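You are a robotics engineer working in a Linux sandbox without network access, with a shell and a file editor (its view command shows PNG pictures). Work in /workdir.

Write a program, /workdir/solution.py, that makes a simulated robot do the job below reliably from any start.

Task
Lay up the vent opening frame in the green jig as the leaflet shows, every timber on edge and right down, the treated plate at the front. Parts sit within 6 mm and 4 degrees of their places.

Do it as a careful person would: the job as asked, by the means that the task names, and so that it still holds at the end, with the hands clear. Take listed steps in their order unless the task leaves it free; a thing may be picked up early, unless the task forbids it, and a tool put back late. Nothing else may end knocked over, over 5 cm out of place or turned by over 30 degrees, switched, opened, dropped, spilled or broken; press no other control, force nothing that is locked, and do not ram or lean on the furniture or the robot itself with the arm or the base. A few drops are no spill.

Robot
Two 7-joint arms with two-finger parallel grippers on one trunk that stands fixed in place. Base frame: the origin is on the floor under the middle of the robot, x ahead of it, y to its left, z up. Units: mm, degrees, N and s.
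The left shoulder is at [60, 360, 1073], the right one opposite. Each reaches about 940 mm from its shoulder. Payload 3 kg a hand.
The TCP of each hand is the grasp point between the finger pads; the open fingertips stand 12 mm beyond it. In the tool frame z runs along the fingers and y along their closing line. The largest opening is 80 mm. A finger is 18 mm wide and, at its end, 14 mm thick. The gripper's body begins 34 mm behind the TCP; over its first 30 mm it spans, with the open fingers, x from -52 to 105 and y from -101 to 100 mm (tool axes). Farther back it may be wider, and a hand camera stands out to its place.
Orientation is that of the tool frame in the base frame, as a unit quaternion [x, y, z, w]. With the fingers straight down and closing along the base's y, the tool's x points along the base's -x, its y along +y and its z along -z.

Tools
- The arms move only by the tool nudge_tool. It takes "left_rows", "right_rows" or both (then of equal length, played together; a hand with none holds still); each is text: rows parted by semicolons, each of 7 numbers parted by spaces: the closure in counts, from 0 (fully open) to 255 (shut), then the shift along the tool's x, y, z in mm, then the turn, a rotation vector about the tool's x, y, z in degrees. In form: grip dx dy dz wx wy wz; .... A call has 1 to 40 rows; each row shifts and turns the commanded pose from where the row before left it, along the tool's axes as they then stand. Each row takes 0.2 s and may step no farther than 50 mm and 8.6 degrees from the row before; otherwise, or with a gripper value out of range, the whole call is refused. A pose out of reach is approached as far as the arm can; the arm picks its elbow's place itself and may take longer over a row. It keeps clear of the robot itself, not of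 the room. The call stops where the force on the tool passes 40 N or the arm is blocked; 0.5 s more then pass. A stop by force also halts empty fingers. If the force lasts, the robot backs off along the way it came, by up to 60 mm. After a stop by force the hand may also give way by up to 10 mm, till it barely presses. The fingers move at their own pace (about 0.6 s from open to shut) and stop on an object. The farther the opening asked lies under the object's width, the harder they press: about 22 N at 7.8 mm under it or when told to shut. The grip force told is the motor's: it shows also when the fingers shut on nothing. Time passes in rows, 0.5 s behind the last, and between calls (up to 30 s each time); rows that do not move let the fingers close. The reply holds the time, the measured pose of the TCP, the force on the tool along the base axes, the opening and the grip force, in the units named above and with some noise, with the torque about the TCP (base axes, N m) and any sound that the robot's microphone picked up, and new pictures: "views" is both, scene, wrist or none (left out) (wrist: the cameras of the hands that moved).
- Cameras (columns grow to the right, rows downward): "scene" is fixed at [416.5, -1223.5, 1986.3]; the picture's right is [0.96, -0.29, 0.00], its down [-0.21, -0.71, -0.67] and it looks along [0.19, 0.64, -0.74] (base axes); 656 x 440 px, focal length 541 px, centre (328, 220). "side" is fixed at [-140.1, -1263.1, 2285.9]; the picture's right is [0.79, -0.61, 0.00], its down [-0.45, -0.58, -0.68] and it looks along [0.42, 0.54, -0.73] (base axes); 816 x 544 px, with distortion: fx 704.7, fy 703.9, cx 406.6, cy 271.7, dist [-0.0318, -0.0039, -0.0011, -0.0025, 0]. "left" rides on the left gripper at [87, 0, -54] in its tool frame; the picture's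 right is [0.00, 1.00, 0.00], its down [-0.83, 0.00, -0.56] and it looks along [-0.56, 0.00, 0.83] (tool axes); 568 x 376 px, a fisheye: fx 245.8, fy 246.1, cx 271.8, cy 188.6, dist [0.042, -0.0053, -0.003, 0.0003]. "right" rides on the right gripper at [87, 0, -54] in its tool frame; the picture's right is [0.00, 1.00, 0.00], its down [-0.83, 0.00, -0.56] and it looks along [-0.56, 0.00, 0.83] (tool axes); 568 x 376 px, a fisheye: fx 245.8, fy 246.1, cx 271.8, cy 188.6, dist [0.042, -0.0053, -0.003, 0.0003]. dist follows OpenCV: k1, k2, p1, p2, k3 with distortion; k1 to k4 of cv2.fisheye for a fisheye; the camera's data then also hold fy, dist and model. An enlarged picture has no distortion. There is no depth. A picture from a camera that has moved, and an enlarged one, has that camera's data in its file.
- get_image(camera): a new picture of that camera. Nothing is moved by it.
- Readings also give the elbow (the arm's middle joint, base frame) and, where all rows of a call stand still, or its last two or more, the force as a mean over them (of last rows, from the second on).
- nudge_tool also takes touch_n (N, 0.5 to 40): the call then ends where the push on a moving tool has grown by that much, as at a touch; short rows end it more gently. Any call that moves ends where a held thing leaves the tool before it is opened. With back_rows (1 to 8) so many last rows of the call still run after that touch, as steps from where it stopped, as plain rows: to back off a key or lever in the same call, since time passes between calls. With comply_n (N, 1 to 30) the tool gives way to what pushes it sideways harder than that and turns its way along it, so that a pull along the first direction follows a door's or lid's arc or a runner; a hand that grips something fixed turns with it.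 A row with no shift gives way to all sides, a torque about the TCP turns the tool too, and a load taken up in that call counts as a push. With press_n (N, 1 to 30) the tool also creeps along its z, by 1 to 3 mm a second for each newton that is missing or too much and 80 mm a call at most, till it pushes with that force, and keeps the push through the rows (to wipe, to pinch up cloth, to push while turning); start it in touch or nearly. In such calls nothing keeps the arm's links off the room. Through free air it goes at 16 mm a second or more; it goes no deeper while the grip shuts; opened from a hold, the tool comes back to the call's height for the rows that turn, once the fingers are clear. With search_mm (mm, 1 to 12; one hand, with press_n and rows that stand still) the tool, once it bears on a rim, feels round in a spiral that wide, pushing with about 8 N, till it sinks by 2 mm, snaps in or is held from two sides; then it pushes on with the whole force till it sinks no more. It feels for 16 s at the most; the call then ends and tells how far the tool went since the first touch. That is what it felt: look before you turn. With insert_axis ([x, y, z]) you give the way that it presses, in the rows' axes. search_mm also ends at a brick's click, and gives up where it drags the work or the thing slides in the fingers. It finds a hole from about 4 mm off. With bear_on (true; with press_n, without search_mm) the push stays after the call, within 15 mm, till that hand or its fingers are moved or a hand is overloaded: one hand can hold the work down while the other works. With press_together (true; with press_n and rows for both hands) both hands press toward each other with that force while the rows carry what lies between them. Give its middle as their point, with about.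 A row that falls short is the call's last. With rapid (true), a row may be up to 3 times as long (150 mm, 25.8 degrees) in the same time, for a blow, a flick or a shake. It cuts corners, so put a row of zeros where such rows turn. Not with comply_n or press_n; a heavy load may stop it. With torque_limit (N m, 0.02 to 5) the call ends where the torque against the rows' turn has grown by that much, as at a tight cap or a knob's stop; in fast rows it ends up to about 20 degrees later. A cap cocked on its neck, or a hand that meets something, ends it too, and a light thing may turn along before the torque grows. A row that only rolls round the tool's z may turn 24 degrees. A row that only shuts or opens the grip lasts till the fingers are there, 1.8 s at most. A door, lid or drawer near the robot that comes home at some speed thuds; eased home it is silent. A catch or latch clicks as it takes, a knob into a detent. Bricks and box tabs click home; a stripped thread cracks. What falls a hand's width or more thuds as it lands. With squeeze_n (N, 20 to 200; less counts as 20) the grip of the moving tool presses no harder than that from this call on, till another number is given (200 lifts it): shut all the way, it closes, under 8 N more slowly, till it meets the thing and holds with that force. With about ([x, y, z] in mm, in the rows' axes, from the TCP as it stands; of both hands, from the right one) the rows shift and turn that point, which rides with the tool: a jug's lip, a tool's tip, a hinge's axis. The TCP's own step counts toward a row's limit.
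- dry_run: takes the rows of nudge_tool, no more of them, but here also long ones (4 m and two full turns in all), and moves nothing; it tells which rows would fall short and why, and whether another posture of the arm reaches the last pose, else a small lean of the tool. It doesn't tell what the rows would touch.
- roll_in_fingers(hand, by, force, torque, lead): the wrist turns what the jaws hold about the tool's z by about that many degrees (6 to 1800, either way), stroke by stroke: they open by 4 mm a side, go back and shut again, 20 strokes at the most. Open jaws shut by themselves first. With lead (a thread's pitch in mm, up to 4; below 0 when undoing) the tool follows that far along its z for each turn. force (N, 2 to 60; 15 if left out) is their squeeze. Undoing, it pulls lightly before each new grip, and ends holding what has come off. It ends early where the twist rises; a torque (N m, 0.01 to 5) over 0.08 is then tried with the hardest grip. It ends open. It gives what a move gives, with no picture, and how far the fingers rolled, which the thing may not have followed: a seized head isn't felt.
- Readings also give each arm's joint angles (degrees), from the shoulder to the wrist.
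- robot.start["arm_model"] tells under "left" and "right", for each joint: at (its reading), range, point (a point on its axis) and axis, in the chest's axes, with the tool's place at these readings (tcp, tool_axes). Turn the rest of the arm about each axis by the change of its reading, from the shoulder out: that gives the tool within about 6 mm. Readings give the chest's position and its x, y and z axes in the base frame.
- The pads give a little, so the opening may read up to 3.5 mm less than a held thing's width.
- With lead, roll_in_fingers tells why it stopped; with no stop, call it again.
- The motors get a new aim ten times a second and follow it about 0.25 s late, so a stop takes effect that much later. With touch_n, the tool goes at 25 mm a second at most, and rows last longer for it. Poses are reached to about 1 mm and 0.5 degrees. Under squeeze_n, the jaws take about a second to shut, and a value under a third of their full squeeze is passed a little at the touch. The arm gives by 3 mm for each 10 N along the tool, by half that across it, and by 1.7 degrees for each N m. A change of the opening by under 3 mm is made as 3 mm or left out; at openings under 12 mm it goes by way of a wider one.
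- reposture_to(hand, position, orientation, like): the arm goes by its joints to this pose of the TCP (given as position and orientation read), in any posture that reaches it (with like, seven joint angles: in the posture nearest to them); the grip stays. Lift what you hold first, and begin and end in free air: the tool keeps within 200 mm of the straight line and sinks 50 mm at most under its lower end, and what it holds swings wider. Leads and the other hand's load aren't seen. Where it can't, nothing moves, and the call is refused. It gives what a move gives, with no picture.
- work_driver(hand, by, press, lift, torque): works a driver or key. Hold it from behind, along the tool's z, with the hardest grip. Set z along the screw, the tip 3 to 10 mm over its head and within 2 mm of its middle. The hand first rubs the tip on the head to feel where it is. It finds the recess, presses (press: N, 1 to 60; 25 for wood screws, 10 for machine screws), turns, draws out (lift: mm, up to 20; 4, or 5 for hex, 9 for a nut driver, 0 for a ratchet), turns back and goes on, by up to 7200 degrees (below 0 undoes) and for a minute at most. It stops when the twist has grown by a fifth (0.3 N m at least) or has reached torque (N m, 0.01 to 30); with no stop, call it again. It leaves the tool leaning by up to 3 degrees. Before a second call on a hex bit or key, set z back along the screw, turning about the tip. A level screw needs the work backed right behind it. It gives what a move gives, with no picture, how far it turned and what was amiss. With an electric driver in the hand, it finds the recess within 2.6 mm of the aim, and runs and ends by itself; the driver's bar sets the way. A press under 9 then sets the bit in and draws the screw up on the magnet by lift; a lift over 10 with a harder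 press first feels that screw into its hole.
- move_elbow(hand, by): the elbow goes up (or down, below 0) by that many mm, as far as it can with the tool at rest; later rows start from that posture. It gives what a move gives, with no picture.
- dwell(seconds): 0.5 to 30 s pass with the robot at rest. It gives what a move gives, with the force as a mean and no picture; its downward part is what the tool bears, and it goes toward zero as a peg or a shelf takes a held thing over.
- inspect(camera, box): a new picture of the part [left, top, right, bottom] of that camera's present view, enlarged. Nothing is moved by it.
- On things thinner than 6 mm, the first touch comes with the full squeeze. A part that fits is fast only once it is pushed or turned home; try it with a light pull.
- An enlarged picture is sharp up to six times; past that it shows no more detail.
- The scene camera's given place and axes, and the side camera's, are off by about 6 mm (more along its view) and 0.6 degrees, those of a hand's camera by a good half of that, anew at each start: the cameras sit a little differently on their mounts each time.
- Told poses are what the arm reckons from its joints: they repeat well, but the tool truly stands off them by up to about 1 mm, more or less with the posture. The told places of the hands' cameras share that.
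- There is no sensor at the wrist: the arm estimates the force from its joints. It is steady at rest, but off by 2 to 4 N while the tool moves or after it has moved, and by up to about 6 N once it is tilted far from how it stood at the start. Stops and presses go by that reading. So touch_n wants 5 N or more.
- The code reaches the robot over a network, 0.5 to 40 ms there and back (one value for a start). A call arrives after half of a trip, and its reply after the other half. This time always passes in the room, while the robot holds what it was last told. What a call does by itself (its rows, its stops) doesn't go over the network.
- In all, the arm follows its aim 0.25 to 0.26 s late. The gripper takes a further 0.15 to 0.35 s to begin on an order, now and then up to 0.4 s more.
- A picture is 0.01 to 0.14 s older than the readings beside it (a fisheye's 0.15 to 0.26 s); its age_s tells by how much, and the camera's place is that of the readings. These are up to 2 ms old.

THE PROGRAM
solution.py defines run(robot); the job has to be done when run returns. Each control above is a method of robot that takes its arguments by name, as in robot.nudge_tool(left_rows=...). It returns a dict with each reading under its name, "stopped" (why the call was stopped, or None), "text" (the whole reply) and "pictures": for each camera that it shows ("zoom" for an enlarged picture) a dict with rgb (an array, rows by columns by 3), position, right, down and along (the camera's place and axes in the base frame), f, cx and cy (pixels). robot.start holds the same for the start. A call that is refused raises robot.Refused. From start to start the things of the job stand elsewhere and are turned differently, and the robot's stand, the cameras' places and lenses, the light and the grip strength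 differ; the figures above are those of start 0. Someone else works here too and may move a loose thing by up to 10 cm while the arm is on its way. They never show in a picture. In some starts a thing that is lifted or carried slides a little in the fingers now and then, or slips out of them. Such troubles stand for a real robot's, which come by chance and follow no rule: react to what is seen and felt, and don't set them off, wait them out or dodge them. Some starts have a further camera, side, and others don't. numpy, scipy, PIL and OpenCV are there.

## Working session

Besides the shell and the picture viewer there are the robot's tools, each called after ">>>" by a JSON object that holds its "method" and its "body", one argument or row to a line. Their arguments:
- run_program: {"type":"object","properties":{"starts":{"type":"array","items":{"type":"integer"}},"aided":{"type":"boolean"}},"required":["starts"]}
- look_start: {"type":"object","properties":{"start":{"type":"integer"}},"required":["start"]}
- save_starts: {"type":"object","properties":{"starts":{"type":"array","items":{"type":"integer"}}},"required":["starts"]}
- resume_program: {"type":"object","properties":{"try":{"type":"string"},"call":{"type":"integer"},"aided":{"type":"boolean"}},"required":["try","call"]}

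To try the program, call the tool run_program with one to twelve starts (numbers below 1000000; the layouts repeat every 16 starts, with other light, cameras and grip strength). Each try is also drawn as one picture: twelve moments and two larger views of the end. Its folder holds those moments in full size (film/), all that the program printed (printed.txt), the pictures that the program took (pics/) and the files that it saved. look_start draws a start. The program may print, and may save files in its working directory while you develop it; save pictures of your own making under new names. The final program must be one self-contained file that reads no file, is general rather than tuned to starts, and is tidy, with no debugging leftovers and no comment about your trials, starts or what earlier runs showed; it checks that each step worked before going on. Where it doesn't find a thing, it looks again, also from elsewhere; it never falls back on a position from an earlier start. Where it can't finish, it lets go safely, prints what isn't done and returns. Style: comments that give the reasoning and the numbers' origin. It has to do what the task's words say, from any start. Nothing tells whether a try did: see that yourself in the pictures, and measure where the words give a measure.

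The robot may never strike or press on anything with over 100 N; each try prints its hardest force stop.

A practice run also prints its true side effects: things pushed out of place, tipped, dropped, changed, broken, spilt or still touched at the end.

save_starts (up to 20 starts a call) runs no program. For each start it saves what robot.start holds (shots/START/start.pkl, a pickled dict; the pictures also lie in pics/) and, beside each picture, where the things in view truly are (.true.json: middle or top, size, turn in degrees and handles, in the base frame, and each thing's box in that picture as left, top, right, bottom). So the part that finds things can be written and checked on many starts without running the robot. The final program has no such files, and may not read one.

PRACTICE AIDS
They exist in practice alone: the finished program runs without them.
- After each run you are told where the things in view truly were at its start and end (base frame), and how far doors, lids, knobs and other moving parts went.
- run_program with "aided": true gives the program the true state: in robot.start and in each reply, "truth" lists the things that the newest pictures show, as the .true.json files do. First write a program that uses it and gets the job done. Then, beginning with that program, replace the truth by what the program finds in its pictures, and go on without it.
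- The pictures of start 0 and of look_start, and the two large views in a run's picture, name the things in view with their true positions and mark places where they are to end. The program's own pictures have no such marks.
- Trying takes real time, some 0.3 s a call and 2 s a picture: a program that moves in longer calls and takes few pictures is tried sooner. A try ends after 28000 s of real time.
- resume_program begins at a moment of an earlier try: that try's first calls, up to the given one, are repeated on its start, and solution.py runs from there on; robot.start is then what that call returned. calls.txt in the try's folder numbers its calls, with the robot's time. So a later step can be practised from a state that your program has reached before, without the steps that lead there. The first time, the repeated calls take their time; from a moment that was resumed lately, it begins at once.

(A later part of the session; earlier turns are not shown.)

```bash
cd /workdir; cat src/d_timbers.py
```

```text
# ---------------------------------------------------------------- finding timbers

CLEAR = 0.25                    # least clarity of a timber's edges for it to count as seen
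BACKED = 0.25                   # least backing for it to count as found


@functools.lru_cache(None)
def outline(kind, most=16):
    """Points along a timber's 12 edges, in its own frame; at most so many on each.

    With them come the edge's direction, the normals of its two faces and its chamfer.
    A cripple is a short length of 2x4 with its grain, and so its chamfers, upright.
    """
    half, grain, rows = Box.timber(kind).half, 2 if kind == "cripple" else 0, []
    for axis, s, t in itertools.product(range(3), (-1, 1), (-1, 1)):
        along, one, other = np.roll(np.eye(3), -axis, 0) * [[1], [s], [t]]
        reach = half[axis] - 7
        for u in np.linspace(-reach, reach, int(np.clip(reach / 7 * most / 16, most / 4, most))):
            rows.append([(one + other) * half + u * along, along, one, other,
                         np.full(3, CHAMFER * (axis == grain))])
    return np.array(rows).transpose(1, 0, 2)


def evidence(kind, p, R, views, blockers=(), only=slice(None)):
    """For each pose (p, R): the support that the views give each edge point, and its weight.

    The edges round the upper face count most: the others are often shaded or covered. A ridge
    between two faces that take the light alike shows only where it is part of the silhouette.
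    """
    points, along, one, other, chamfer = (a[only] for a in outline(kind))
    turned = R.transpose(0, 2, 1)
    points = (points - 0.4 * chamfer * (one + other)) @ turned + p[:, None]
    along, one, other = along @ turned, one @ turned, other @ turned
    total, count, contrast = 0.0, 0.0, (one - other)[..., 2] ** 2
    for view in views:
        sight = view.camera.p - points
        support, seen = view.support(points, along)
        first, second = (sight * one).sum(-1) > 0, (sight * other).sum(-1) > 0
        seen &= first | second
        if blockers:
            # An edge that already belongs to a blocker can't be counted again.
            covered = hidden(points.reshape(-1, 3), view.camera.p, blockers, margin=3, skip=0)
            seen &= ~covered.reshape(seen.shape)
        seen = seen * np.where(first & second, np.minimum(1.3 * contrast, 1), 1)
        total, count = total + support * seen, count + seen
    upper = np.maximum(one[..., 2], other[..., 2]) > 0.6
    return total / (count + 1e-9), np.minimum(count, 2) * np.where(upper, 0.5, 0.15)


def log_odds(support):
    """An edge that is seen speaks for a pose, and one that is missing strongly against it."""
    return np.log((support + 0.1) / 0.4)


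def merit(kind, p, R, views, blockers=()):
    support, weight = evidence(kind, p, R, views, blockers)
    _, along, *_ = outline(kind)
    # The ends alone tell the kinds apart, so they weigh more than their length.
    stretch = np.where(along[:, 0] > 0, LENGTH[kind] / (along[:, 0] > 0).sum() * 4, 20.0)
    return (log_odds(support) * weight * stretch).sum(-1)


def girth(kind):
    return 2 * (LENGTH[kind] + HIGH)


def backing(timber, views, blockers):
    """The merit for each mm of outline: 0.7 if that is clear, up to 0.2 if it is made of other edges."""
    return merit(timber.kind, timber.pose.p[None], timber.pose.R[None], views, blockers)[0] / girth(timber.kind)


def refine(timber, views, blockers=(), spans=(6, 4, 2.5), free=(0, 1, 2, 3, 4, 5), most=16):
    """Moves the timber till its edges lie on those in the views.

    Only the free ones of its six motions are fitted. Also returns the clarity (0 to 1) of
    the faintest of the four edges round its upper face; three of them must be in view.
    """
    points, along, one, other, chamfer = outline(timber.kind, most)
    pose, basis = timber.pose, np.eye(6)[list(free)]
    for span in spans:
        found, hits, looks = [], np.zeros(len(points)), np.zeros(len(points))
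        upper = np.maximum(one @ pose.R[2], other @ pose.R[2]) > 0.6
        for view in views:
            sight = unit(pose.local(view.camera.p) - points)
            first, second = (sight * one).sum(1, keepdims=True), (sight * other).sum(1, keepdims=True)
            # A chamfer has two edges. Both are looked for together, if both can be seen.
            a, b = points - chamfer * other, points - chamfer * one
            bevel = first + second > 0
            a, b = np.where(bevel | (first > 0), a, b), np.where(bevel | (second > 0), b, a)
            seen = (np.maximum(first, second)[:, 0] > 0.03) & view.shows(pose.apply(a), blockers)
            if not seen.any():
                continue
            way = along[seen] @ pose.R.T
            pixels, normal, offsets, slopes = view.slopes(pose.apply(a[seen]), way, span)
            twin = view.slopes(pose.apply(b[seen]), way, span)[3]
            strength = sum(np.sqrt(np.linalg.norm(s, axis=-1)) for s in (slopes, twin)) / 2
            shift, height = peaks(offsets, strength)
            sure = height ** 4 / (height ** 4 + FAINT ** 2)
            hits[seen] += sure
            looks[seen] += 1
            found.append((view, a[seen], pixels + shift[:, None] * normal,
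                          normal * (sure * np.where(upper[seen], 1.0, 0.5))[:, None]))
        if not found:
            return timber, 0.0

        def residuals(x):
            moved = pose.nudged(x @ basis)
            return np.concatenate([((view.project(moved.apply(a)) - pixels) * normal).sum(1)
                                   for view, a, pixels, normal in found])

        pose = pose.nudged(robust_fit(residuals, np.zeros(len(basis)), span / 4, 0.1) @ basis)
    axis = abs(pose.R[2]).argmax()
    face = (one + other)[:, axis] * pose.R[2, axis] > 0
    # A ridge, or a joint with a flush neighbour, may hardly show: it has the benefit of the doubt.
    flush = distances(pose.apply(points + 5 * (one + other)) - 9 * Z, [TABLE, *blockers]) < 0
    hits = np.maximum(hits, 0.3 * looks * (flush | (abs((one - other) @ pose.R[2]) < 0.5)))
    edges = [face & ((one + other) @ way > 0) for i in range(3) if i != axis
             for way in (np.eye(3)[i], -np.eye(3)[i])]
    clarities = [hits[edge].sum() / looks[edge].sum() for edge in edges if looks[edge].sum() > 1]
    return timber.at(pose), min(clarities) if len(clarities) > 2 else 0.0


def straight_edges(views, region):
    """The straight edges within the region that several views agree on, best first.

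    An edge in one view spans a plane; two such planes meet in a line, which the other
    views must bear out. Each comes as its two end points.
    """
    fans = []
    for view in views:
        gray = np.clip((view.log[..., 1:].mean(-1) - 2.5) * 80, 0, 255).astype(np.uint8)
        ends = cv2.createLineSegmentDetector(cv2.LSD_REFINE_STD, 0.8, 0.6, 1.0).detect(gray)[0]
        ends = np.zeros((0, 2, 2)) if ends is None else ends.reshape(-1, 2, 2)
        long = np.linalg.norm(ends[:, 0] - ends[:, 1], axis=1) > 22
        fans.append(unit(view.rays(ends[long & (view.free[view.index(ends.mean(1))] > 0)])))
    lines = []
    for (one, rays), (other, others) in itertools.permutations(zip(views, fans), 2):
        normals = unit(np.cross(others[:, 0], others[:, 1]))
        depth = (normals @ (other.camera.p - one.camera.p)) / (rays @ normals.T + 1e-9)
        ends = one.camera.p + depth.transpose(0, 2, 1)[..., None] * rays[:, None]
        sight = unit(ends.mean(2) - other.camera.p)
        within = (sight[..., None, :] * others).sum(-1).min(-1) > (others[:, 0] * others[:, 1]).sum(-1)
        across = abs(unit(np.cross(rays[:, 0], rays[:, 1])) @ normals.T) < np.cos(np.radians(6))
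        inside = (abs(region.pose.local(ends)) < region.half).all((-1, -2))
        level = abs(unit(ends[:, :, 1] - ends[:, :, 0])[..., 2]) < 0.7
        lines.append(ends[within & across & inside & level])
    lines = np.concatenate(lines)
    way = lines[:, 1:] - lines[:, :1]
    points = lines[:, :1] + np.linspace(0, 1, 10)[:, None] * way
    agreed = sum((support - 0.4) * seen for support, seen in
                 (view.support(points, unit(way)) for view in views)).mean(1)
    worth = agreed * np.sqrt(np.linalg.norm(way[:, 0], axis=1))
    kept = []
    while len(kept) < 150 and len(worth) and worth.max() > 1.5:
        start, end = lines[worth.argmax()]
        kept.append((start, end))
        beside = np.linalg.norm(np.cross(lines - start, unit(end - start)), axis=-1).max(1)
        apart = np.linalg.norm(lines.mean(1) - (start + end) / 2, axis=1)
        worth[(beside < 6) & (apart < np.linalg.norm(end - start) / 2 + 10)] = 0
    return kept


def guesses(kind, start, end, views):
    """The best poses of a timber that has this line as one of its edges."""
    half, way, middle = Box.timber(kind).half, unit(end - start), (start + end) / 2
    side = unit(np.cross(Z, way))
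    rolls = np.array([turn(way, a) for a in range(0, 360, 5)]) @ np.array([way, side, np.cross(way, side)]).T
    for axis in (0, 2) if kind == "cripple" else (0,):
        if np.linalg.norm(end - start) > 2 * half[axis] + 25:
            continue
        R = np.tile(np.roll(rolls, axis, 2), (2, 1, 1))
        corner = np.repeat(np.roll([[0, 1, 1], [0, -1, 1]], axis, 1), len(rolls), 0) * (half - 1)
        p = middle - (R @ corner[..., None])[..., 0]
        points, along, *_ = outline(kind)
        near = (along[:, axis] > 0) & (abs(points[:, axis]) < 60)
        support, weight = evidence(kind, p, R, views, only=near)
        score = ((support - 0.3) * weight).sum(1)
        score[p[:, 2] - abs(R[:, 2]) @ half < BENCH - 10] = -np.inf
        score[::18] *= 1.2      # most timbers end up on a face
        for _ in range(3):
            k = score.argmax()
            if score[k] > 0:
                slid = p[k] + np.outer(np.arange(-half[axis], half[axis], 3.0), way)
                merits = merit(kind, slid, np.tile(R[k], (len(slid), 1, 1)), views)
                yield merits.max(), Pose(slid[merits.argmax()], R[k])
            score[np.linalg.norm(p - p[k], axis=1) < 15] = -np.inf


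def by_outline(kinds, views, region, rest, up):
    """Guesses at timbers that lie level at the height rest, with their axis number up upright.

    The edges of all views are laid over each other in the plane of the upper face, and
    its rectangle is tried at every place and heading.
    """
    step, depth = 2.0, Box.timber("cripple").half[up]
    size = int(2 * np.linalg.norm(region.half[:2]) / step)
    span = (np.arange(size) - size / 2) * step
    grid = np.stack(np.meshgrid(span, span, [rest + 2 * depth]), -1)[:, :, 0]
    inside = (abs(grid[..., :2]) < region.half[:2]).all(-1)
    origin = np.append(region.pose.p[:2], 0)
    odds = np.zeros((TURNS, size, size), np.float32)
    for k in range(TURNS):
        seen = [view.support(grid[inside] + origin, turn(Z, 180 * k / TURNS) @ X) for view in views]
        count = sum(free for _, free in seen)
        support = sum(support * free for support, free in seen) / np.maximum(count, 1)
        odds[k][inside] = log_odds(support) * np.minimum(count, 2)
    axes = np.roll(np.eye(3), 2 - up, 0)
    hits = []
    for heading in range(180):
        warp = cv2.getRotationMatrix2D((size / 2, size / 2), heading, 1)
        ways = [cv2.warpAffine(odds[round(a * TURNS / 180) % TURNS], warp, (size, size))
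                for a in (heading, heading + 90)]
        for kind in set(kinds):
            half = np.rint((axes @ Box.timber(kind).half - 1)[:2] / step).astype(int)
            score = 0.0
            for i, way in enumerate(ways):
                window = np.where(np.arange(2) == i, 2 * half[i] - 3, 1)
                # As in merit, a short side counts for at least 80 mm.
                side = cv2.blur(way, tuple(window.tolist())) * max(half[i], 20)
                score = score + np.roll(side, half[1 - i], i) + np.roll(side, -half[1 - i], i)
            for _ in range(3):
                _, best, _, (u, v) = cv2.minMaxLoc(score)
                cv2.circle(score, (u, v), 12, 0, -1)
                R = turn(Z, heading)
                hits.append((best, kind, Pose(origin + R @ (span[u], span[v], rest + depth), R @ axes)))
    return distinct(hits, 8)


def distinct(hits, most):
    """Of (score, kind, pose): for each kind, the best that aren't nearly the same place."""
    kept = {}
    for score, kind, pose in sorted(hits, key=lambda hit: -hit[0]):
        guess, others = Box.timber(kind, pose), kept.setdefault(kind, [])
        if score > 0 and len(others) < most and gaps([guess], FIXED).min() > -9 and not any(
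                same_place(guess, other, 12) for other in others):
            others.append(guess)
    return [guess for others in kept.values() for guess in others]


def by_edges(kinds, views, region, known):
    """Guesses at timbers that lie anyhow, from their straight edges."""
    return distinct([(score, kind, pose) for a, b in straight_edges(views, region)
                     if gaps([Box(Pose((a + b) / 2), (0, 0, 0))], JIG + known).min() > 2
                     for kind in set(kinds) for score, pose in guesses(kind, a, b, views)
                     if gaps([Box.timber(kind, pose)], FIXED + known).min() > -9], 30)


def same_place(one, other, tolerance):
    apart = np.linalg.norm(one.corners()[:, None] - other.corners(), axis=-1)
    return apart.min(1).max() < tolerance


def levelled(timber, solids):
    """The timber turned square onto its lowest face, at rest on what is under it."""
    R = timber.pose.R
    axis = abs(R[2]).argmax()
    up = R[:, axis] * np.sign(R[2, axis])
    square = turn(unit(np.cross(up, Z)), np.degrees(np.arccos(min(up[2], 1.0)))) @ R
    # The upper face is what was seen best, so its middle stays where it is.
    top = timber.pose.p + up * timber.half[axis]
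    levels = [b.heights()[1] + 2 * timber.half[axis] for b in solids]
    top[2] = min(levels, key=lambda z: abs(z - top[2]))
    return timber.at(Pose(top - Z * timber.half[axis], square)), axis


def fits(guess, views, known):
    """The guess fitted freely and, if it is nearly level, also fitted as lying level."""
    free = refine(guess, views, JIG + known)[0] if not guess.level() else guess
    yield free
    level, axis = levelled(free, FIXED + known)
    if abs(free.pose.R[2]).max() > np.cos(np.radians(20)) and same_place(free, level, 30):
        yield refine(level, views, JIG + known, free=[(axis + 1) % 3, (axis + 2) % 3, axis + 3])[0]


def at_rest(timber, solids):
    """Whether the timber's middle lies over the places where it touches the solids."""
    skin = lattice(*(np.linspace(-half, half, int(half / 4)) for half in timber.half))
    skin = timber.pose.apply(skin[(abs(skin) > timber.half - 1).any(1)])
    feet = skin[distances(skin, solids) < 6, :2].astype(np.float32)
    return len(feet) > 0 and cv2.pointPolygonTest(cv2.convexHull(feet), timber.pose.p[:2], True) > -12


def choose(candidates, kinds, views, known):
    """The best supported set of candidates that can all be there at once, and at rest."""
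    # Treated wood has a greenness of 0.12 and more, plain wood of 0.04 at the most.
    treated = {timber: greenness(timber, views) > 0.08 for timber in candidates}

    def worth(timber, others):
        if gaps([timber], FIXED + others).min() < -5 or treated[timber] != (timber.kind == "sole plate"):
            return 0.0
        earned = backing(timber, views, JIG + others) * (1.0 if timber.level() else 0.9)
        return earned if earned < BACKED or at_rest(timber, FIXED + others) else 0.4 * earned

    def greedy(power):
        found, total, rest = [], 0.0, candidates
        while True:
            taken = [t.kind for t in found]
            rest = [t for t in rest if taken.count(t.kind) < kinds.count(t.kind)]
            worths = np.array([worth(t, known + found) for t in rest])
            sizes = np.array([girth(t.kind) for t in rest])
            ranks = worths * sizes ** power * (worths > BACKED)
            if not ranks.any():
                return total, found
            found.append(rest.pop(ranks.argmax()))
            total += (worths * sizes)[ranks.argmax()]

    # Longest first may join two timbers into one; clearest first may take a part for the whole.
    return max(greedy(1), greedy(0), key=lambda result: result[0])[1]


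def search(kinds, views, region, known, fallen, hunches=()):
    """Finds timbers of these kinds in the region: standing on the bench or, if fallen, anyhow."""
    hunches = [*hunches, *by_outline(kinds, views, region, BENCH, 2)]
    if fallen:
        hunches += by_edges(kinds, views, region, known)
    return choose([t for guess in hunches for t in fits(guess, views, known)], kinds, views, known)


def greenness(timber, views):
    """How much green stands out on the timber's upper face, whatever the light's warmth."""
    axis = abs(timber.pose.R[2]).argmax()
    points = np.outer(np.linspace(-0.8, 0.8, 15) * timber.half[0], X)
    points[:, axis] = timber.half[axis] * np.sign(timber.pose.R[2, axis])
    points = timber.pose.apply(points)
    colours = np.concatenate([v.colours(v.project(points))[v.shows(points)] for v in views])
    return np.median(colours @ (-0.5, 1, -0.5)) if len(colours) else 0.0


def in_fingers(held, view, pushed):
    """Where a held timber sits now, from a view in the tool's frame, and how well that fits.

    The pads fix its side faces, so it can only have swung between them, or slid down, or
    up if it was pushed. This shows in the width and taper of its top face, which is some
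    50 mm from the camera.
    """
    points, along, one, other, chamfer = outline(held.kind, 64)
    top = (np.maximum(one[:, 2], other[:, 2]) > 0) & (abs(points[:, 0]) < 150)
    upward = one[:, 2:] > 0
    outer = (points - chamfer * np.where(upward, one, other))[top]
    inner = (points - chamfer * np.where(upward, other, one))[top]
    down = -held.pose.R[:, 2]

    def best(slides, swings, skews):
        # A little sideways play takes up what is left of the camera's mounting error.
        shifts = (np.outer(slides, down)[:, None] + np.outer(np.arange(-0.9, 1, 0.3), Y)).reshape(-1, 1, 3)
        found = []
        for swing, skew in itertools.product(swings, skews):
            swung = Pose(R=turn(Y, swing) @ turn(down, skew)) @ held.pose
            way = along[top] @ swung.R.T
            outline_seen, seen = view.support(swung.apply(outer) + shifts, way)
            chamfer_seen, _ = view.support(swung.apply(inner) + shifts, way)
            scores = ((2 * outline_seen + chamfer_seen) * seen).sum(1) / (3 * seen.sum(1) + 30)
            k = scores.argmax()
            found.append((scores[k] * (1 - abs(swing) / 60), shifts[k, 0] @ down, swing))
        return max(found)

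    _, slide, swing = best(np.arange(-8 if pushed else -1, 24, 0.5), np.arange(-15, 15.1, 0.5), [0])
    score, slide, swing = best(slide + np.arange(-2, 2.1, 0.25), swing + np.arange(-2, 2.1, 0.2),
                               np.arange(-0.6, 0.7, 0.2))
    return held.at((Pose(R=turn(Y, swing)) @ held.pose).shifted(slide * down)), score
```

```bash
cd /workdir; cat src/e_arm.py src/f_plan.py
```

```text
# ---------------------------------------------------------------- the arms

class Mishap(Exception):
    """Things aren't as they were thought to be around this place: look there again."""

    def __init__(self, why, place):
        super().__init__(why)
        self.place = np.array(place, float)


class Stuck(Exception):
    """There is no way to go on."""


@functools.lru_cache(None)
def hand_parts(opening):
    """The hand in the tool's frame; its underside was measured by touch."""
    tips = [Box(Pose((0, side * (opening / 2 + 7), -11)), (9.5, 7, 11 + TIP)) for side in (-1, 1)]
    backs = [Box(Pose((0, side * (opening / 2 + 13), -12), turn(X, side * 12)), (10.5, 7, 23))
             for side in (-1, 1)]
    return tips + backs + [Box.spanning(-22, 22, -101, 101, -70, -34),      # body
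                           Box.spanning(-52, 0, -101, 101, -70, -42),       # its cable socket
                           Box.spanning(72, 106, -35, 35, -70, -45),        # camera
                           Box.spanning(-60, 120, -105, 105, -150, -70),
                           Box.spanning(-110, 110, -110, 110, -270, -150)]  # wrist


def hand_boxes(tool, opening):
    return [box.at(tool @ box.pose) for box in hand_parts(opening)]


def hand_room(tools, opening, solids):
    """For each pose of the tool, how far each part of the hand stays from the solids."""
    p, R, half = stacked(hand_parts(opening))
    places, axes = np.array([tool.p for tool in tools]), np.array([tool.R for tool in tools])
    parts = ((p @ axes.transpose(0, 2, 1) + places[:, None]).reshape(-1, 3),
             (axes[:, None] @ R).reshape(-1, 3, 3), np.tile(half, (len(tools), 1)))
    return clearance(parts, stacked(solids)).min(1).reshape(len(tools), -1)


class Arm:
    """One arm. Its poses are in the jig's frame, as this arm's own camera has found it."""

    def __init__(self, robot, name):
        self.robot, self.name = robot, name
        self.side = 1 if name == "left" else -1
        self.frame, self.error = Pose(), np.zeros(6)
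        self.read(robot.start)
        self.aim = self.told    # the commanded pose, which the rows move on from
        self.opening = 80.0
        self.held = None        # the timber in the fingers, in the tool's frame

    def read(self, reply):
        axes = Rotation.from_quat(reply[self.name + "_orientation"]).as_matrix()
        self.told = Pose(reply[self.name + "_position"], axes)
        self.width = reply[self.name + "_gripper_width"]
        self.force = np.array(reply[self.name + "_wrist_force"])
        self.joints = np.array(reply[self.name + "_joint angles"])

    @property
    def pose(self):
        return self.frame.inv() @ self.told

    @property
    def shoulder(self):
        return self.frame.local(SHOULDER[self.name])

    def twist(self, R):
        """The hand's turn about the vertical, counted the way in which the wrist has room."""
        M = R @ DOWN
        angle = np.degrees(np.arctan2(M[1, 0] - M[0, 1], M[0, 0] + M[1, 1]))
        return (135 - self.side * angle) % 360 - 135

    def reaches(self, pose):
        """Whether the arm gets there; the pose may hold several places."""
        way = pose.p - WRIST_BACK * pose.R[:, 2] - self.shoulder
        x, y, z = (way @ pose.R).T
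        aside = np.hypot(x, y) - WRIST_SIDE
        stretch = np.hypot(z, aside)
        if stretch.max() > WRIST_REACH or stretch.min() < WRIST_NEAR:
            return False
        # With the elbow up, the hand can't bend back much beyond the line of the forearm.
        forearm = np.arccos((stretch ** 2 + FOREARM ** 2 - UPPER_ARM ** 2) / (2 * stretch * FOREARM))
        if np.degrees(np.arctan2(aside, z) - forearm).min() < 12:
            return False
        last = -self.side * np.degrees(np.arctan2(way[..., 1], way[..., 0])) - self.twist(pose.R)
        return LAST_JOINT[0] < last.min() and last.max() < LAST_JOINT[1]

    def between(self, one, other, part):
        """The pose part of the way from one to the other, never through the wrist's dead end."""
        swing = self.side * (self.twist(one.R) - self.twist(other.R))
        rest = turn_of(one.R.T @ turn(Z, -swing) @ other.R)
        return Pose(one.p + part * (other.p - one.p), turn(Z, part * swing) @ one.R @ turn(rest, part))

    def rows(self, poses, step, spin):
        """Rows through the poses, of step mm and spin degrees at most, easing in and out."""
        path = [self.aim] + [self.frame @ pose for pose in poses]
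        marks = np.cumsum([0] + [
            max(np.linalg.norm(b.p - a.p) / step, 1e-3,
                2 * np.linalg.norm(turn_of(a.R.T @ self.between(a, b, 0.5).R)) / spin)
            for a, b in zip(path, path[1:])])
        count = int(np.ceil(marks[-1])) + 2 * (marks[-1] > 0.3)
        speeds = np.minimum(np.minimum(np.arange(count), np.arange(count)[::-1]) + 1, 3)
        rows, last = [], path[0]
        for mark in np.cumsum(speeds) / speeds.sum() * marks[-1]:
            k = min(np.searchsorted(marks, mark), len(poses))
            pose = self.between(path[k - 1], path[k], (mark - marks[k - 1]) / (marks[k] - marks[k - 1]))
            change, last = last.inv() @ pose, pose
            rows.append([*change.p, *turn_of(change.R)])
        return rows

    def words(self, rows):
        closure = round(255 * (1 - self.opening / 80))
        text = "; ".join(f"{closure} " + " ".join(f"{v:.4f}" for v in row) for row in rows)
        return {self.name + "_rows": text}

    def play(self, rows, **options):
        """Runs the rows and tells whether they were stopped."""
        for i in range(0, len(rows), 40):
            reply = self.robot.nudge_tool(**self.words(rows[i:i + 40]), **options)
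            self.read(reply)
            for row in rows[i:i + 40]:
                self.aim = self.aim.nudged(row)
            off = self.aim.inv() @ self.told
            twisted = np.linalg.norm(turn_of(off.R))
            # A stop, or a row out of reach, ends the call and leaves the aim about at the tool.
            stopped = reply["stopped"] or "out of reach" in reply["text"]
            if stopped or "press_n" in options or np.linalg.norm(off.p) > 8 or twisted > 4:
                self.aim = Pose(self.told.p, self.told.R if twisted > 1 else self.aim.R)
            if self.held and (self.width < 2 * self.held_half - 6 or "left the tool" in (reply["stopped"] or "")):
                place, self.held = (self.pose @ self.held.pose).p, None
                raise Mishap("a timber slipped from the fingers", place)
            if stopped:
                return True
        return False

    def move(self, *poses, step=40.0, spin=7.5):
        """Goes through free air."""
        if self.play(self.rows(poses, step, spin)):
            raise Mishap("the arm was held up", self.pose.p)
        # A pose is met within 0.5 mm, so what stays over several moves is a slip of the aim.
        off = self.aim.inv() @ self.told
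        self.aim = self.aim.nudged([*(0.5 * off.p), *(0.25 * turn_of(off.R))])

    def feel(self, *poses, force, step=5.0, spin=2.0):
        """Goes slowly and tells whether a push of this force has stopped it."""
        return self.play(self.rows(poses, step, spin), touch_n=force)

    def grip(self, opening):
        """Sets the fingers, and waits out their 0.75 s of delay and 0.6 s of travel."""
        if opening != self.opening:
            self.opening = opening
            self.play([np.zeros(6)] * 6)

    def drawn_in(self, pose):
        """The pose, moved toward the shoulder as far as it takes to come within reach."""
        inward = unit((self.shoulder - pose.p) * (1, 1, 0))
        return next(filter(self.reaches, (pose.shifted(d * inward) for d in range(0, 400, 10))), pose)

    def travel(self, pose, height):
        """Takes the empty hand to the pose, by way of this height."""
        here = self.pose
        if np.linalg.norm((here.p - pose.p)[:2]) < 15 and abs(turn_of(here.R.T @ pose.R)).max() < 5:
            return self.move(pose)
        # A hand that leans far hangs lower than its fingers.
        height += max(p.p[2] - TIP - min(box.heights()[0] for box in hand_boxes(p, 80)) for p in (here, pose))
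        up, over = (p.shifted(Z * max(height - p.p[2], 0)) for p in (here, pose))
        if here.p[2] < height:
            self.move(self.drawn_in(up))
        self.move(*(self.drawn_in(self.between(up, over, part)) for part in np.linspace(0.1, 1, 10)))
        if pose.p[2] < height:
            self.move(pose)

    def wound_up(self):
        """Near the shoulder, joints 1 and 3 line up and may wind against each other."""
        return abs(self.joints[[0, 2, 4]]).max() > 95

    def unwind(self):
        """Goes to the parking place by the joints, into a posture with room to all sides."""
        self.read(self.robot.reposture_to(hand=self.name, position=list(PARKING[self.name]),
                                          orientation=[0, 1, 0, 0], like=POSTURE))
        self.aim = self.told

    def picture(self, box=WIDE, frame=None):
        # Pictures are up to 0.26 s old, so the arm must have stood for that long.
        self.play([np.zeros(6)] * 2)
        reply = self.robot.inspect(camera=self.name, box=box)
        return View(reply["pictures"]["zoom"], self.told.p, self.width,
                    frame or self.frame, self.error)

    def look(self, eye, points, height, weights=None):
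        """A view of the points from the eye, or from as near to it as the arm reaches."""
        options, here = [], self.twist(self.pose.R)
        inward = unit((self.shoulder - eye) * (1, 1, 0))
        for pull, twist, lean in itertools.product(
                range(0, 400, 20), range(-30, 181, 30), range(-30, 31, 15)):
            R = turn(Z, -self.side * twist) @ DOWN @ turn(Y, lean)
            pose = Pose(eye + pull * inward - R @ MOUNT.p, R)
            if self.reaches(pose):
                u, v, w = (pose @ MOUNT).local(points).T
                # The wide picture, less its lower part, where the fingers are.
                shown = (abs(u) < 0.97 * w) & (v > -1.25 * w) & (v < 0.35 * w)
                cost = pull + 0.2 * (abs(twist - here) + abs(lean))
                options.append((cost - 400 * np.average(shown, weights=weights), pose))
        if not options:
            raise Stuck(f"the {self.name} hand can't look at {np.round(eye)}")
        self.travel(min(options, key=lambda option: option[0])[1], height)
        return self.picture()

    def scan(self, eyes, points, height):
        """A view from each eye, turned toward those points that have been seen least so far."""
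        views, seen = [], np.zeros(len(points))
        for eye in eyes:
            views.append(self.look(np.array(eye, float), points, height, 0.3 ** seen))
            seen += views[-1].shows(points)
        return views

    def take(self, timber):
        """Shuts the fingers on the timber. They centre it and square it up."""
        seat = self.pose.inv() @ timber.pose
        across = abs(seat.R[1]).argmax()
        self.grip(0.0)
        if abs(self.width - 2 * timber.half[across]) > 5:
            raise Mishap("the fingers didn't find the timber's sides", timber.pose.p)
        normal = seat.R[:, across] * np.sign(seat.R[1, across])
        square = turn(unit(np.cross(normal, Y)), np.degrees(np.arccos(min(normal[1], 1.0))))
        self.held = timber.at(Pose(square @ seat.p * (1, 0, 1), square @ seat.R))
        self.held_half = timber.half[across]

    def check_hold(self, pushed=False):
        """Looks how the held timber sits in the fingers; tells by how many degrees it swung."""
        if self.held.kind == "cripple":
            return 0.0          # too short to swing, and for its edges to tell
        now, score = in_fingers(self.held, self.picture(CLOSE, self.told), pushed)
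        swing = turn_of(now.pose.R @ self.held.pose.R.T)[1]
        # A true fit scores 0.3 and more, and errs by up to 1.5 mm and 1 degree.
        if score < 0.25 or (abs(swing) < 1.2 and np.linalg.norm(now.pose.p - self.held.pose.p) < 2):
            return 0.0
        self.held = now
        return swing

    def holding(self, pose):
        """The tool's pose that puts the held timber at this pose."""
        return pose @ self.held.pose.inv()

    def carried(self):
        return self.held.at(self.pose @ self.held.pose)

    def let_go(self, opening):
        timber, self.held = self.carried(), None
        self.grip(opening)
        return timber


# ---------------------------------------------------------------- planning

DIP = 12.0                      # how deep an end is set in before it is pushed home
SHORT = 27.0                    # room for an open finger between a timber and its neighbour
LEANS = range(-30, 31, 5)       # of a hand that grips, about its closing line
HEADROOM = 24.0                 # under a carried timber, which may slide in the fingers


class Slot:
    """A timber's place in the jig, and the way into it.

    The end that points toward goes in first, at the height entry, where the timber first
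    meets something; it is then aside by so many mm from the wall that it comes to lie beside.
    """

    def __init__(self, step, kind, x, y, toward, beside, entry, aside):
        self.step, self.kind, self.toward, self.beside = step, kind, toward, beside
        self.entry, self.aside = entry, aside
        self.box = Box.timber(kind, Pose((x, y, HIGH / 2), np.array([toward, np.cross(Z, toward), Z]).T))
        self.shaft = Box(self.box.pose.shifted(HIGH * Z), self.box.half + (0, 0, HIGH - 5))
        # Leading by two dips keeps the other end a dip clear. A cripple's far end is free.
        self.tilt = 0.0 if kind == "cripple" else np.degrees(2 * DIP / LENGTH[kind])
        self.home = toward if kind == "cripple" else beside     # the way in which it can slide

    def posed(self, flip, roll, height, along=0.0, across=0.0, tilt=0.0):
        """The timber on its way in. It rolls toward the robot where the arm is too short."""
        foot = self.box.pose.p * (1, 1, 0)
        pose = self.box.pose @ Pose(R=turn(Z, flip))
        pose = pose.turned(Y, -roll, foot - X * THICK / 2)
        pose = pose.turned(np.cross(Z, self.toward), tilt, foot + self.toward * self.box.half[0] + Z * DIP)
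        return pose.shifted(Z * height + along * self.toward + across * self.beside)

    def holds(self, timber):
        """Whether the timber sits here: within 6 mm and 4 degrees, less what the eye may err."""
        seat = self.box.pose.inv() @ timber.pose
        return (timber.kind == self.kind and np.linalg.norm(seat.p) < 5
                and abs(np.diag(seat.R)).min() > np.cos(np.radians(3))
                and timber.heights()[1] < HIGH + 4)

    def lacks(self, timber):
        """How far the timber has yet to slide to be home; 0 if that wouldn't bring it here."""
        way = self.box.pose.p - timber.pose.p
        short = way @ self.home
        aligned = abs(np.diag(self.box.pose.R.T @ timber.pose.R)).min() > np.cos(np.radians(15))
        near = 0 < short < 60 and np.linalg.norm(way - short * self.home) < 7
        return short if timber.kind == self.kind and aligned and near else 0


# In the leaflet's order. The places follow from the jig, with 1 mm of play at every joint.
SLOTS = [Slot(1, "sole plate", -162, 0, Y, -X, RIM, 0),
         Slot(2, "top plate", 162, 0, -Y, X, RIM, 3),
         Slot(3, "king stud", 0, -222, -X, -Y, HIGH, 3),
         Slot(3, "king stud", 0, 222, -X, Y, HIGH, 3),
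         Slot(4, "header", 123, 0, -Y, X, HIGH, 4),
         Slot(5, "header", 84, 0, -Y, X, HIGH, 4),
         Slot(6, "jack stud", -39, 183, -X, Y, HIGH, 4),
         Slot(6, "jack stud", -39, -183, -X, -Y, HIGH, 4),
         Slot(7, "cripple", -107, 144, -X, Y, HIGH, 4),
         Slot(7, "cripple", -107, -144, -X, -Y, HIGH, 4),
         Slot(8, "cripple", -107, 0, -X, 0 * Y, HIGH, 0),
         Slot(9, "sill", -52, 0, -Y, -X, HIGH, 4)]
FRAME = [slot.box for slot in SLOTS]

Grasp = collections.namedtuple("Grasp", "cost tool opening")   # the tool in the timber's frame


class Carry(collections.namedtuple("Carry", "cost arm timber grasp goal slot flip roll short",
                                   defaults=(None, 0, 0, 0))):
    """A timber is lifted, and taken to above its slot or to a free spot."""

    def contact(self):
        return self.timber.pose @ self.grasp.tool

    def end(self):
        return self.goal.p

    def room(self):
        last = self.slot.posed(self.flip, self.roll, 0) if self.slot else self.goal
        return (lift(self.timber) + hand_boxes(self.contact(), self.grasp.opening)
                + hand_boxes(last @ self.grasp.tool, self.grasp.opening))


def upright(timber):
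    """The pose of the same timber, its axes relabelled so that z doesn't point down."""
    return timber.pose @ Pose(R=turn(X, 180 * (timber.pose.R[2, 2] < 0)))


def face_up(timber):
    """In the timber's frame, axes whose z stands on the face to grip it from, and its size in them.

    That is its top edge, but a cripple fits the jaws however it lies.
    """
    axis = abs(timber.pose.R[2]).argmax() if timber.kind == "cripple" else 2
    axes = np.roll(np.eye(3), axis - 2, 0) @ turn(X, 180 * (timber.pose.R[2, axis] < 0))
    return Pose(R=axes), abs(axes.T) @ timber.half


def lift(timber):
    """The room that it takes to lift the timber."""
    return [timber.shifted(height * Z) for height in (12, 40, 80)]


def grasps(arm, timber, solids, leans=LEANS):
    """The grasps by which the arm can lift the timber, cheapest first.

    A deep grip from straight above the middle is best. Leaning the hand and gripping off the
    middle gain reach.
    """
    face, half = face_up(timber)
    up = (timber.pose @ face).R[:, 2]
    if up[2] < 0.55 or gaps(lift(timber), solids).min() < -4:
        return []
    found = []
    for across in np.flatnonzero(half[:2] < 38):
        width, length = 2 * half[across], 2 * half[1 - across]
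        # The pads hold about 0.12 N m against swinging.
        offsets = [u for u in (0, -10, 10, -20, 20, -28, 28)
                   if abs(u) * LENGTH[timber.kind] * WEIGHT < 90 and abs(u) < length / 2 - 12]
        options = []
        for spin, lean, depth, offset in itertools.product((0, 180), leans, (18, 12, 8, 4), offsets):
            tool = (face @ Pose(R=turn(Z, 90 * (1 - across) + spin))
                    @ Pose((offset, 0, half[2] - depth), DOWN @ turn(Y, lean)))
            pose = timber.pose @ tool
            if pose.R[2, 2] < -0.6 and arm.reaches(pose) and arm.reaches(pose.shifted(70 * Z)):
                cost = 0.4 * abs(lean) + abs(18 - depth) + 4 * max(12 - depth, 0) + 0.6 * abs(offset)
                options.append((cost + 0.1 * (width - THICK), tool, pose, pose.shifted(35 * up)))
        for play in (14, 9, 6):
            if not options:
                break
            opening = min(width + play, 80)
            costs, tools, poses, before = zip(*options)
            room = np.minimum(hand_room(poses, opening, solids), hand_room(before, opening, solids))
            # The fingers' backs may ease a neighbour aside by a little, but their tips must fit.
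            free = (room > (0.5, 0.5, -3, -3, 3, 3, 3, 3, 3)).all(1)
            free &= hand_room(poses, opening, [timber])[:, 4:].min(1) > 3
            found += [Grasp(costs[i] + 0.5 * (14 - play) + 3 * max(4 - room[i, 2:4].min(), 0),
                            tools[i], opening) for i in np.flatnonzero(free)]
            options = list(itertools.compress(options, ~free))
    return sorted(found, key=lambda grasp: grasp.cost)


def release_height(tool, solids, opening):
    """How far above this pose the hand must stay, as its fingers don't fit between timbers."""
    free = hand_room([tool.shifted(h * Z) for h in range(45)], opening, solids).min(1) > 2
    return free.argmax() if free.any() else np.inf


def effort(arm, timber, grasp, goal):
    """The cost of a grasp, and of carrying and turning the timber with it."""
    first, last = (arm.twist((pose @ grasp.tool).R) for pose in (timber.pose, goal))
    return (grasp.cost + 0.1 * abs(first - last) + 0.02 * abs(first)
            + 0.1 * np.linalg.norm(goal.p - timber.pose.p) + 0.03 * np.linalg.norm(goal.p - arm.shoulder))


def into_slot(arm, timber, options, slot, solids):
    """The plans that take the timber straight to the slot, if that is free.

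    Where a neighbour leaves no room for a finger, the timber is stood a finger's width short
    of its place, to be pushed home. Where there is no room for that either, its neighbours
    guide it down the last bit.
    """
    if gaps([slot.shaft], solids).min() < -4:
        return
    slides = gaps([slot.shaft.shifted(-SHORT * slot.home)], solids).min() > -4
    for grasp, flip in itertools.product(options, (0, 180)):
        opening = min(round(timber.at(Pose()).extent(grasp.tool.R[:, 1])) + 10, 80)
        for short, roll in itertools.product((0, SHORT)[:1 + slides],
                                             (0, 3, 6, 9, 12) if slot.toward[1] else (0,)):
            above, rest = (slot.posed(flip, roll, *place).shifted(-short * slot.home) for place in
                           ((HIGH + HEADROOM + 5, -4, -slot.aside, slot.tilt), (0,)))
            if arm.reaches(above @ grasp.tool) and arm.reaches(rest @ grasp.tool):
                drop = release_height(rest @ grasp.tool, solids, opening)
                if drop < (1 if slides else 30):
                    cost = effort(arm, timber, grasp, above) + 1.5 * roll + 0.5 * drop + 0.7 * short
                    yield Carry(cost, arm, timber, grasp, above, slot, flip, roll, short)
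                    break


def free_spots(timber, solids, area, helper):
    """Where the timber could be put down, each with a price; the nearer the helper arm the less.

    They lie on the bench beside the jig. If that is full, the vent block serves as a shelf.
    """
    face, half = face_up(timber)
    (x0, y0), (x1, y1) = area
    headings = (0, -15, 15, -30, 30, 90)
    places = [((x, y, BENCH), heading) for x in np.arange(x0, x1, 20) for y in np.arange(y0, y1, 15)
              for heading in headings if abs(y) > BOARD[1] + 30] + [((16, 0, RIM), 90)]
    spots = [timber.at(Pose(foot + half[2] * Z, turn(Z, heading)) @ face.inv()) for foot, heading in places]
    things = [solid for solid in solids if solid is not TABLE]
    room = np.concatenate([gaps(spots[i:i + 500], things).min(1) for i in range(0, len(spots), 500)])
    room[-1] = gaps(spots[-1:], [solid for solid in solids if solid not in FIXED]).min()
    # Within 740 mm of its shoulder, an arm takes a timber from straight above.
    middles = np.array([spot.pose.p for spot in spots])
    prices = 2 * np.maximum(np.linalg.norm((middles - helper.shoulder)[:, :2], axis=1) - 740, 0)
    prices += 2 * np.maximum(35 - room, 0)
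    prices += 1.5 * np.maximum(x0 + 100 - middles[:, 0], 0)     # what falls there may reach the edge
    prices[-1] += 150
    order = np.argsort(prices + 0.1 * np.linalg.norm(middles - timber.pose.p, axis=1))
    return [(prices[i], spots[i]) for i in order if room[i] > 14]


def onto_spots(arm, timber, options, spots, solids):
    """The best few plans that put the timber down, for each of up to 20 well separated spots."""
    def plans(price, spot):
        for grasp, flip in itertools.product(options[:12], (0, 180)):
            over = 180 * ((spot.pose @ grasp.tool).R[2, 2] > 0)     # the end that is held goes on top
            goal = spot.pose.turned(Z, flip, spot.pose.p) @ Pose(R=turn(X, over))
            down = goal @ grasp.tool
            if (down.R[2, 2] < -0.55 and arm.reaches(down) and arm.reaches(down.shifted(130 * Z))
                    and hand_room([down], grasp.opening, solids).min() > 4):
                yield Carry(price + effort(arm, timber, grasp, goal), arm, timber, grasp, goal)

    found = {}
    for price, spot in spots:
        cell = (*np.rint(spot.pose.p / 50), *np.rint(1.5 * spot.pose.R[0]))
        if len(found) < 20 and cell not in found and (some := list(plans(price, spot))):
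            found[cell] = sorted(some, key=lambda plan: plan.cost)[:3]
    return sum(found.values(), [])


def route(arm, timber, tool, goal, solids):
    """The timber's poses from where it is to above the goal, as low as is safe.

    It turns before it travels if it can: across the rows it has the most to rest on. To
    swing clear of the leaflet it may first have to be drawn toward the robot.
    """
    def raised(pose, level):
        return pose.shifted(Z * max(level - timber.at(pose).heights()[0], 0))

    def clear(one, other):
        tools = [arm.between(one @ tool, other @ tool, part) for part in np.linspace(0, 1, 25)]
        sagging = [timber.at((t @ tool.inv()).shifted((9 - HEADROOM) * Z)) for t in tools]
        return (all(map(arm.reaches, tools)) and gaps(sagging, solids).min() > 8
                and hand_room(tools, width, solids).min() > 8)

    width = round(timber.at(Pose()).extent(tool.R[:, 1]))
    lowest = max(timber.heights()[0] + HEADROOM, BENCH + 2 * HEADROOM)
    levels = {round(max(solid.heights()[1] + HEADROOM, lowest)) for solid in solids}
    for level, pull, part in sorted(itertools.product(levels, (0, 70, 140), (0, 0.5, 1)),
                                    key=lambda way: way[0] + 0.8 * way[1] + way[2]):
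        start, end = raised(timber.pose, level), raised(goal, level)
        back = start.shifted(-pull * X)
        middle = raised(Pose([*(back.p + part * (end.p - back.p))[:2], 0], end.R), level)
        if clear(back, middle) and clear(middle, end) and (not pull or clear(start, back)):
            return start, back, middle, end
    return None
```

```bash
cd /workdir; cat src/f_strokes.py
```

```text
# ---------------------------------------------------------------- strokes of the shut fingers

# One fingertip holds on wood with a friction of 1.0, but two side by side jostle and slip.
# So the hand always slants a little toward one of them.
SLANTS = (-8, 8, -16, 16, -24, 24)


class Stroke(collections.namedtuple("Stroke", "cost arm timber path sweep press later",
                                    defaults=(None, ()))):
    """The fingers go down to the path's first pose, feel for the timber at its second, and go on.

    The sweep shows the timber on its way. With press, they keep pushing down with so many N.
    Later is the room for the move that this one prepares.
    """

    def contact(self):
        return self.path[1]

    def end(self):
        return self.sweep[-1].pose.p

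    def room(self):
        return [*self.sweep, *self.later] + [box for pose in self.path for box in hand_boxes(pose, 0)]


@functools.lru_cache(None)
def fingertip(lean, slant, spin, edge):
    """The tool's pose with the front (edge 1) or back (-1) of its shut tips at the origin.

    The hand leans toward x by lean, and toward y by slant.
    """
    R = turn(Y, lean) @ turn(X, -slant) @ DOWN
    return Pose(-R @ (-9 * edge, -14 * np.sign(-slant), TIP), R @ turn(Z, spin))


def first_free(arm, timber, options, solids):
    """Of (cost, frame, points, tip), the paths that the arm has reach and room for, cheapest first."""
    for cost, frame, points, tip in sorted(options, key=lambda option: option[0]):
        places, R = frame.apply(points + tip.p), frame.R @ tip.R
        places = np.vstack([places, places[[0, -1]] + 30 * Z, places[[0, -1]] + 70 * Z])
        if arm.reaches(Pose(places, R)):
            path = [Pose(place, R) for place in places]
            if hand_room(path[:1], 0, [timber] + solids).min() > 2 and hand_room(path, 0, solids).min() > 2:
                yield cost, path[:-4]


class Section:
    """A fallen timber, seen along the edge over which it is to be tipped up.

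    In the frame of that edge, x points outward, away from the timber, and z up. The timber
    has a roll of 0 when it lies flat, and of 90 when it stands.
    """

    def __init__(self, timber, side):
        R = timber.pose.R
        along, through, inward = R[:, 0], R[:, 1] * np.sign(R[2, 1]), side * R[:, 2]
        self.timber, self.reach = timber, timber.half[0]
        out, up = unit(np.cross(along, Z)), unit(Z - along * along[2])
        out *= -np.sign(out @ inward)
        self.frame = Pose(timber.pose.p - (HIGH * inward + THICK * through) / 2,
                          np.array([out, np.cross(up, out), up]).T)
        self.roll = np.degrees(np.arcsin(inward @ up))

    def rolled(self, roll, wall=np.inf):
        """The flat timber's frame at this roll. Against a wall, its edge slides inward."""
        return Pose(X * min(wall - THICK * np.sin(np.radians(roll)), 0), turn(Y, roll))

    def sweep(self, wall=np.inf):
        flat = (self.frame @ self.rolled(self.roll)).inv() @ self.timber.pose
        return [self.timber.at((self.frame @ self.rolled(roll, wall) @ flat).shifted(3 * Z))
                for roll in np.linspace(self.roll, 90, 5)[1:]]

    def leeway(self, x, z, way, solids):
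        """How far the middle of this line along the timber can go, till both its halves are borne."""
        ys, steps = np.linspace(-1, 1, 41) * (self.reach - 3), np.arange(-4, 45, 2)
        points = lattice([x], ys, [z])[:, None] + steps[:, None] * way
        met = (distances(self.frame.apply(points.reshape(-1, 3)), solids) < 0).reshape(len(ys), -1)
        free = np.where(met.any(1), steps[met.argmax(1)] - 1, 200)
        # It comes to rest on the pair of points that leaves its middle the least way.
        (one, other), (first, second) = np.meshgrid(ys[:18], ys[-18:]), np.meshgrid(free[:18], free[-18:])
        return max(((first * other - second * one) / (other - one)).min(), 0)

    def places(self, most):
        """Where along the timber the fingers may work, and how they may slant, with the cost."""
        return [(0.12 * abs(y) + 0.6 * abs(slant) - 5, y * Y, slant)
                for y in np.linspace(-most, most, 9) * (self.reach - 20) for slant in SLANTS]

    def rakes(self, sink):
        """The tips press on the upper face by its outer edge, and draw that down and outward.

        They follow the edge's arc, inside it so as to bear on it, till the timber falls onto
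        its edge at a roll of 70 degrees; it comes up between the gripper's body and the camera.
        The path comes from a model of the section, with an arm that gives 0.5 mm a newton.
        An edge that doesn't rest on anything first sinks by so much.
        """
        press = 3 + 1.2 * WEIGHT * LENGTH[self.timber.kind]
        touch = self.rolled(self.roll + 0.8 * sink).apply((-8, 0, THICK))
        arc = [(5, 0, 38 - press), (15, 0, 31 - 0.7 * press), (18, 0, 22 - 0.3 * press), (16, 0, 12)]
        points = np.array([touch + (14 + sink) * Z, touch, touch - press * Z,
                           *(point for point in arc if point[0] > touch[0] + 2),
                           (THICK + 5, 0, 15)]) - sink * Z
        return [(cost, self.frame, points + aside, fingertip(8, slant, 0, -1))
                for cost, aside, slant in self.places(0.6)]

    def levers(self, wall):
        """The tips take the inner side up along its arc.

        They get under its corner if that is high enough. Otherwise they lift it by friction,
        bearing on the side by 3 mm, or by 5 where it lies flat.
        """
        steps = [(part, self.rolled(self.roll + part * (85 - self.roll), wall)) for part in np.linspace(0, 1, 8)]
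        bear = 3 if self.roll > 20 else 5
        side = [pose.apply((bear * (1 - 0.4 * part) - HIGH, 0, THICK - 14 + min(12 * part, 4)))
                for part, pose in steps]
        under = [pose.apply((1 - HIGH, 0, 1)) + (3.5, 0, 3 * part - 10) for part, pose in steps]
        options = []
        for extra, arc, lead in ((12, side, bear), (0, under, 1.5))[:1 + (self.roll > 25)]:
            points = np.array([arc[0] - (lead + 5) * X, arc[0] - lead * X, *arc, arc[-1] + (-3, 0, 15)])
            options += [(extra + cost + 0.4 * abs(lean - 10), self.frame, points + aside,
                         fingertip(-lean, slant, spin, 1))
                        for cost, aside, slant in self.places(0.95)
                        for lean in (4, 10, 20, 30) for spin in (0, 180)]
        return options


def tippings(arm, timber, solids):
    """The strokes that stand a fallen timber up; the less sure, the more they cost.

    A rake wants free room on the outer side, and something there to land on. A lever wants a
    wall on that side, unless the timber is already a third of the way up.
    """
    for section in (Section(timber, side) for side in (-1, 1)):
        if not -10 < section.roll < 84:
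            continue
        x, _, z = section.rolled(section.roll).apply((0, 0, THICK - CHAMFER))
        gap = section.leeway(x, max(z - 5, 12), X, solids)
        ways = []
        if section.roll < 50:
            sink, land = (section.leeway(x, 0, -Z, solids) for x in (-2, THICK - 8))
            squeeze = max(-gaps(section.sweep(), solids).min() - 3, 0)
            doubt = min(2 * sink, 60) + min(1.5 * abs(land - sink), 50) + 3 * squeeze + 20 * (squeeze > 0)
            ways.append((doubt, section.rakes(min(sink, 16)), section.sweep()))
        if gap < 5 or section.roll > 22:
            squeeze = max(-gaps(section.sweep(x + gap), solids).min() - 4, 0)
            doubt = 10 * (section.roll < 20) + (gap >= 5) * max(70 - 1.5 * section.roll, 0) + 4 * squeeze
            ways.append((doubt, section.levers(x + gap), section.sweep(x + gap)))
        for doubt, options, sweep in ways:
            for cost, path in itertools.islice(first_free(arm, timber, options, solids), 4):
                yield Stroke(doubt + cost, arm, timber, path, sweep)


def pushes(arm, timber, way, travel, solids):
    """The strokes that push a standing timber so far from behind, as low as the hand can."""
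    face = timber.half[abs(way @ timber.pose.R).argmax()]
    frame = Pose(np.append(timber.pose.p[:2], timber.heights()[0]) - way * face,
                 np.array([way, np.cross(Z, way), Z]).T)
    options = [(height + 3 * lean + abs(aside), frame, lattice((-7, 0, travel), [aside], [height]),
                fingertip(-lean, 0, spin, 1))
               for height in range(20, 70, 4) for lean in (0, 8, 16) for aside in (0, 6, -6) for spin in (0, 180)]
    for cost, path in itertools.islice(first_free(arm, timber, options, solids), 1):
        yield Stroke(cost / 4, arm, timber, path, [timber.shifted(travel * way)])


def drags(arm, timber, way, travel, solids):
    """The strokes that drag a timber so far by pressing on its upper face.

    The tips hold on wood with a friction of 1.0, and wood on the bench with 0.43.
    """
    axis = abs(timber.pose.R[2]).argmax()
    up = timber.pose.R[:, axis] * np.sign(timber.pose.R[2, axis])
    lengthwise = abs(way @ timber.pose.R[:, 0]) > 0.7
    options = []
    for part, heading, lean, slant in itertools.product(
            (0, -0.5, 0.5, -0.85, 0.85)[:1 + 4 * lengthwise], (0, 90, 180, 270), (0, -15, 15, -30, 30), SLANTS[:2]):
        top = timber.pose.apply(X * part * (timber.half[0] - 20)) + up * timber.half[axis]
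        frame = Pose(top, turn(Z, timber.pose.heading() + heading))
        points = np.array([14 * Z, 0 * Z, travel * way]) @ frame.R
        options.append((20 * abs(part) + 0.5 * abs(lean), frame, points, fingertip(lean, slant, 0, np.sign(lean))))
    for cost, path in itertools.islice(first_free(arm, timber, options, solids), 1):
        yield Stroke(cost, arm, timber, path, [timber.shifted(travel * way)],
                     4 + 1.5 * WEIGHT * LENGTH[timber.kind])


def shifts(timber, solids):
    """The ways, along and across the timber, and the distances by which it is free to slide."""
    for heading in (0, 90, 180, 270):
        way = turn(Z, timber.pose.heading() + heading) @ X
        if heading % 180 == 0:      # with one end propped up, it slides up over its prop
            way = max(way, timber.pose.R[:, 0] * np.sign(way @ timber.pose.R[:, 0]), key=lambda v: v[2])
        travels = np.arange(4, 170, 4)
        blocked = gaps([timber.shifted(travel * way + 4 * Z) for travel in travels], solids).min(1) < -1
        most = travels[blocked.argmax()] - 2 if blocked.any() else 160
        for travel in {min(travel, most) for travel in (20, 45, 80, 160)}:
            if travel > 4:
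                yield way, travel
```

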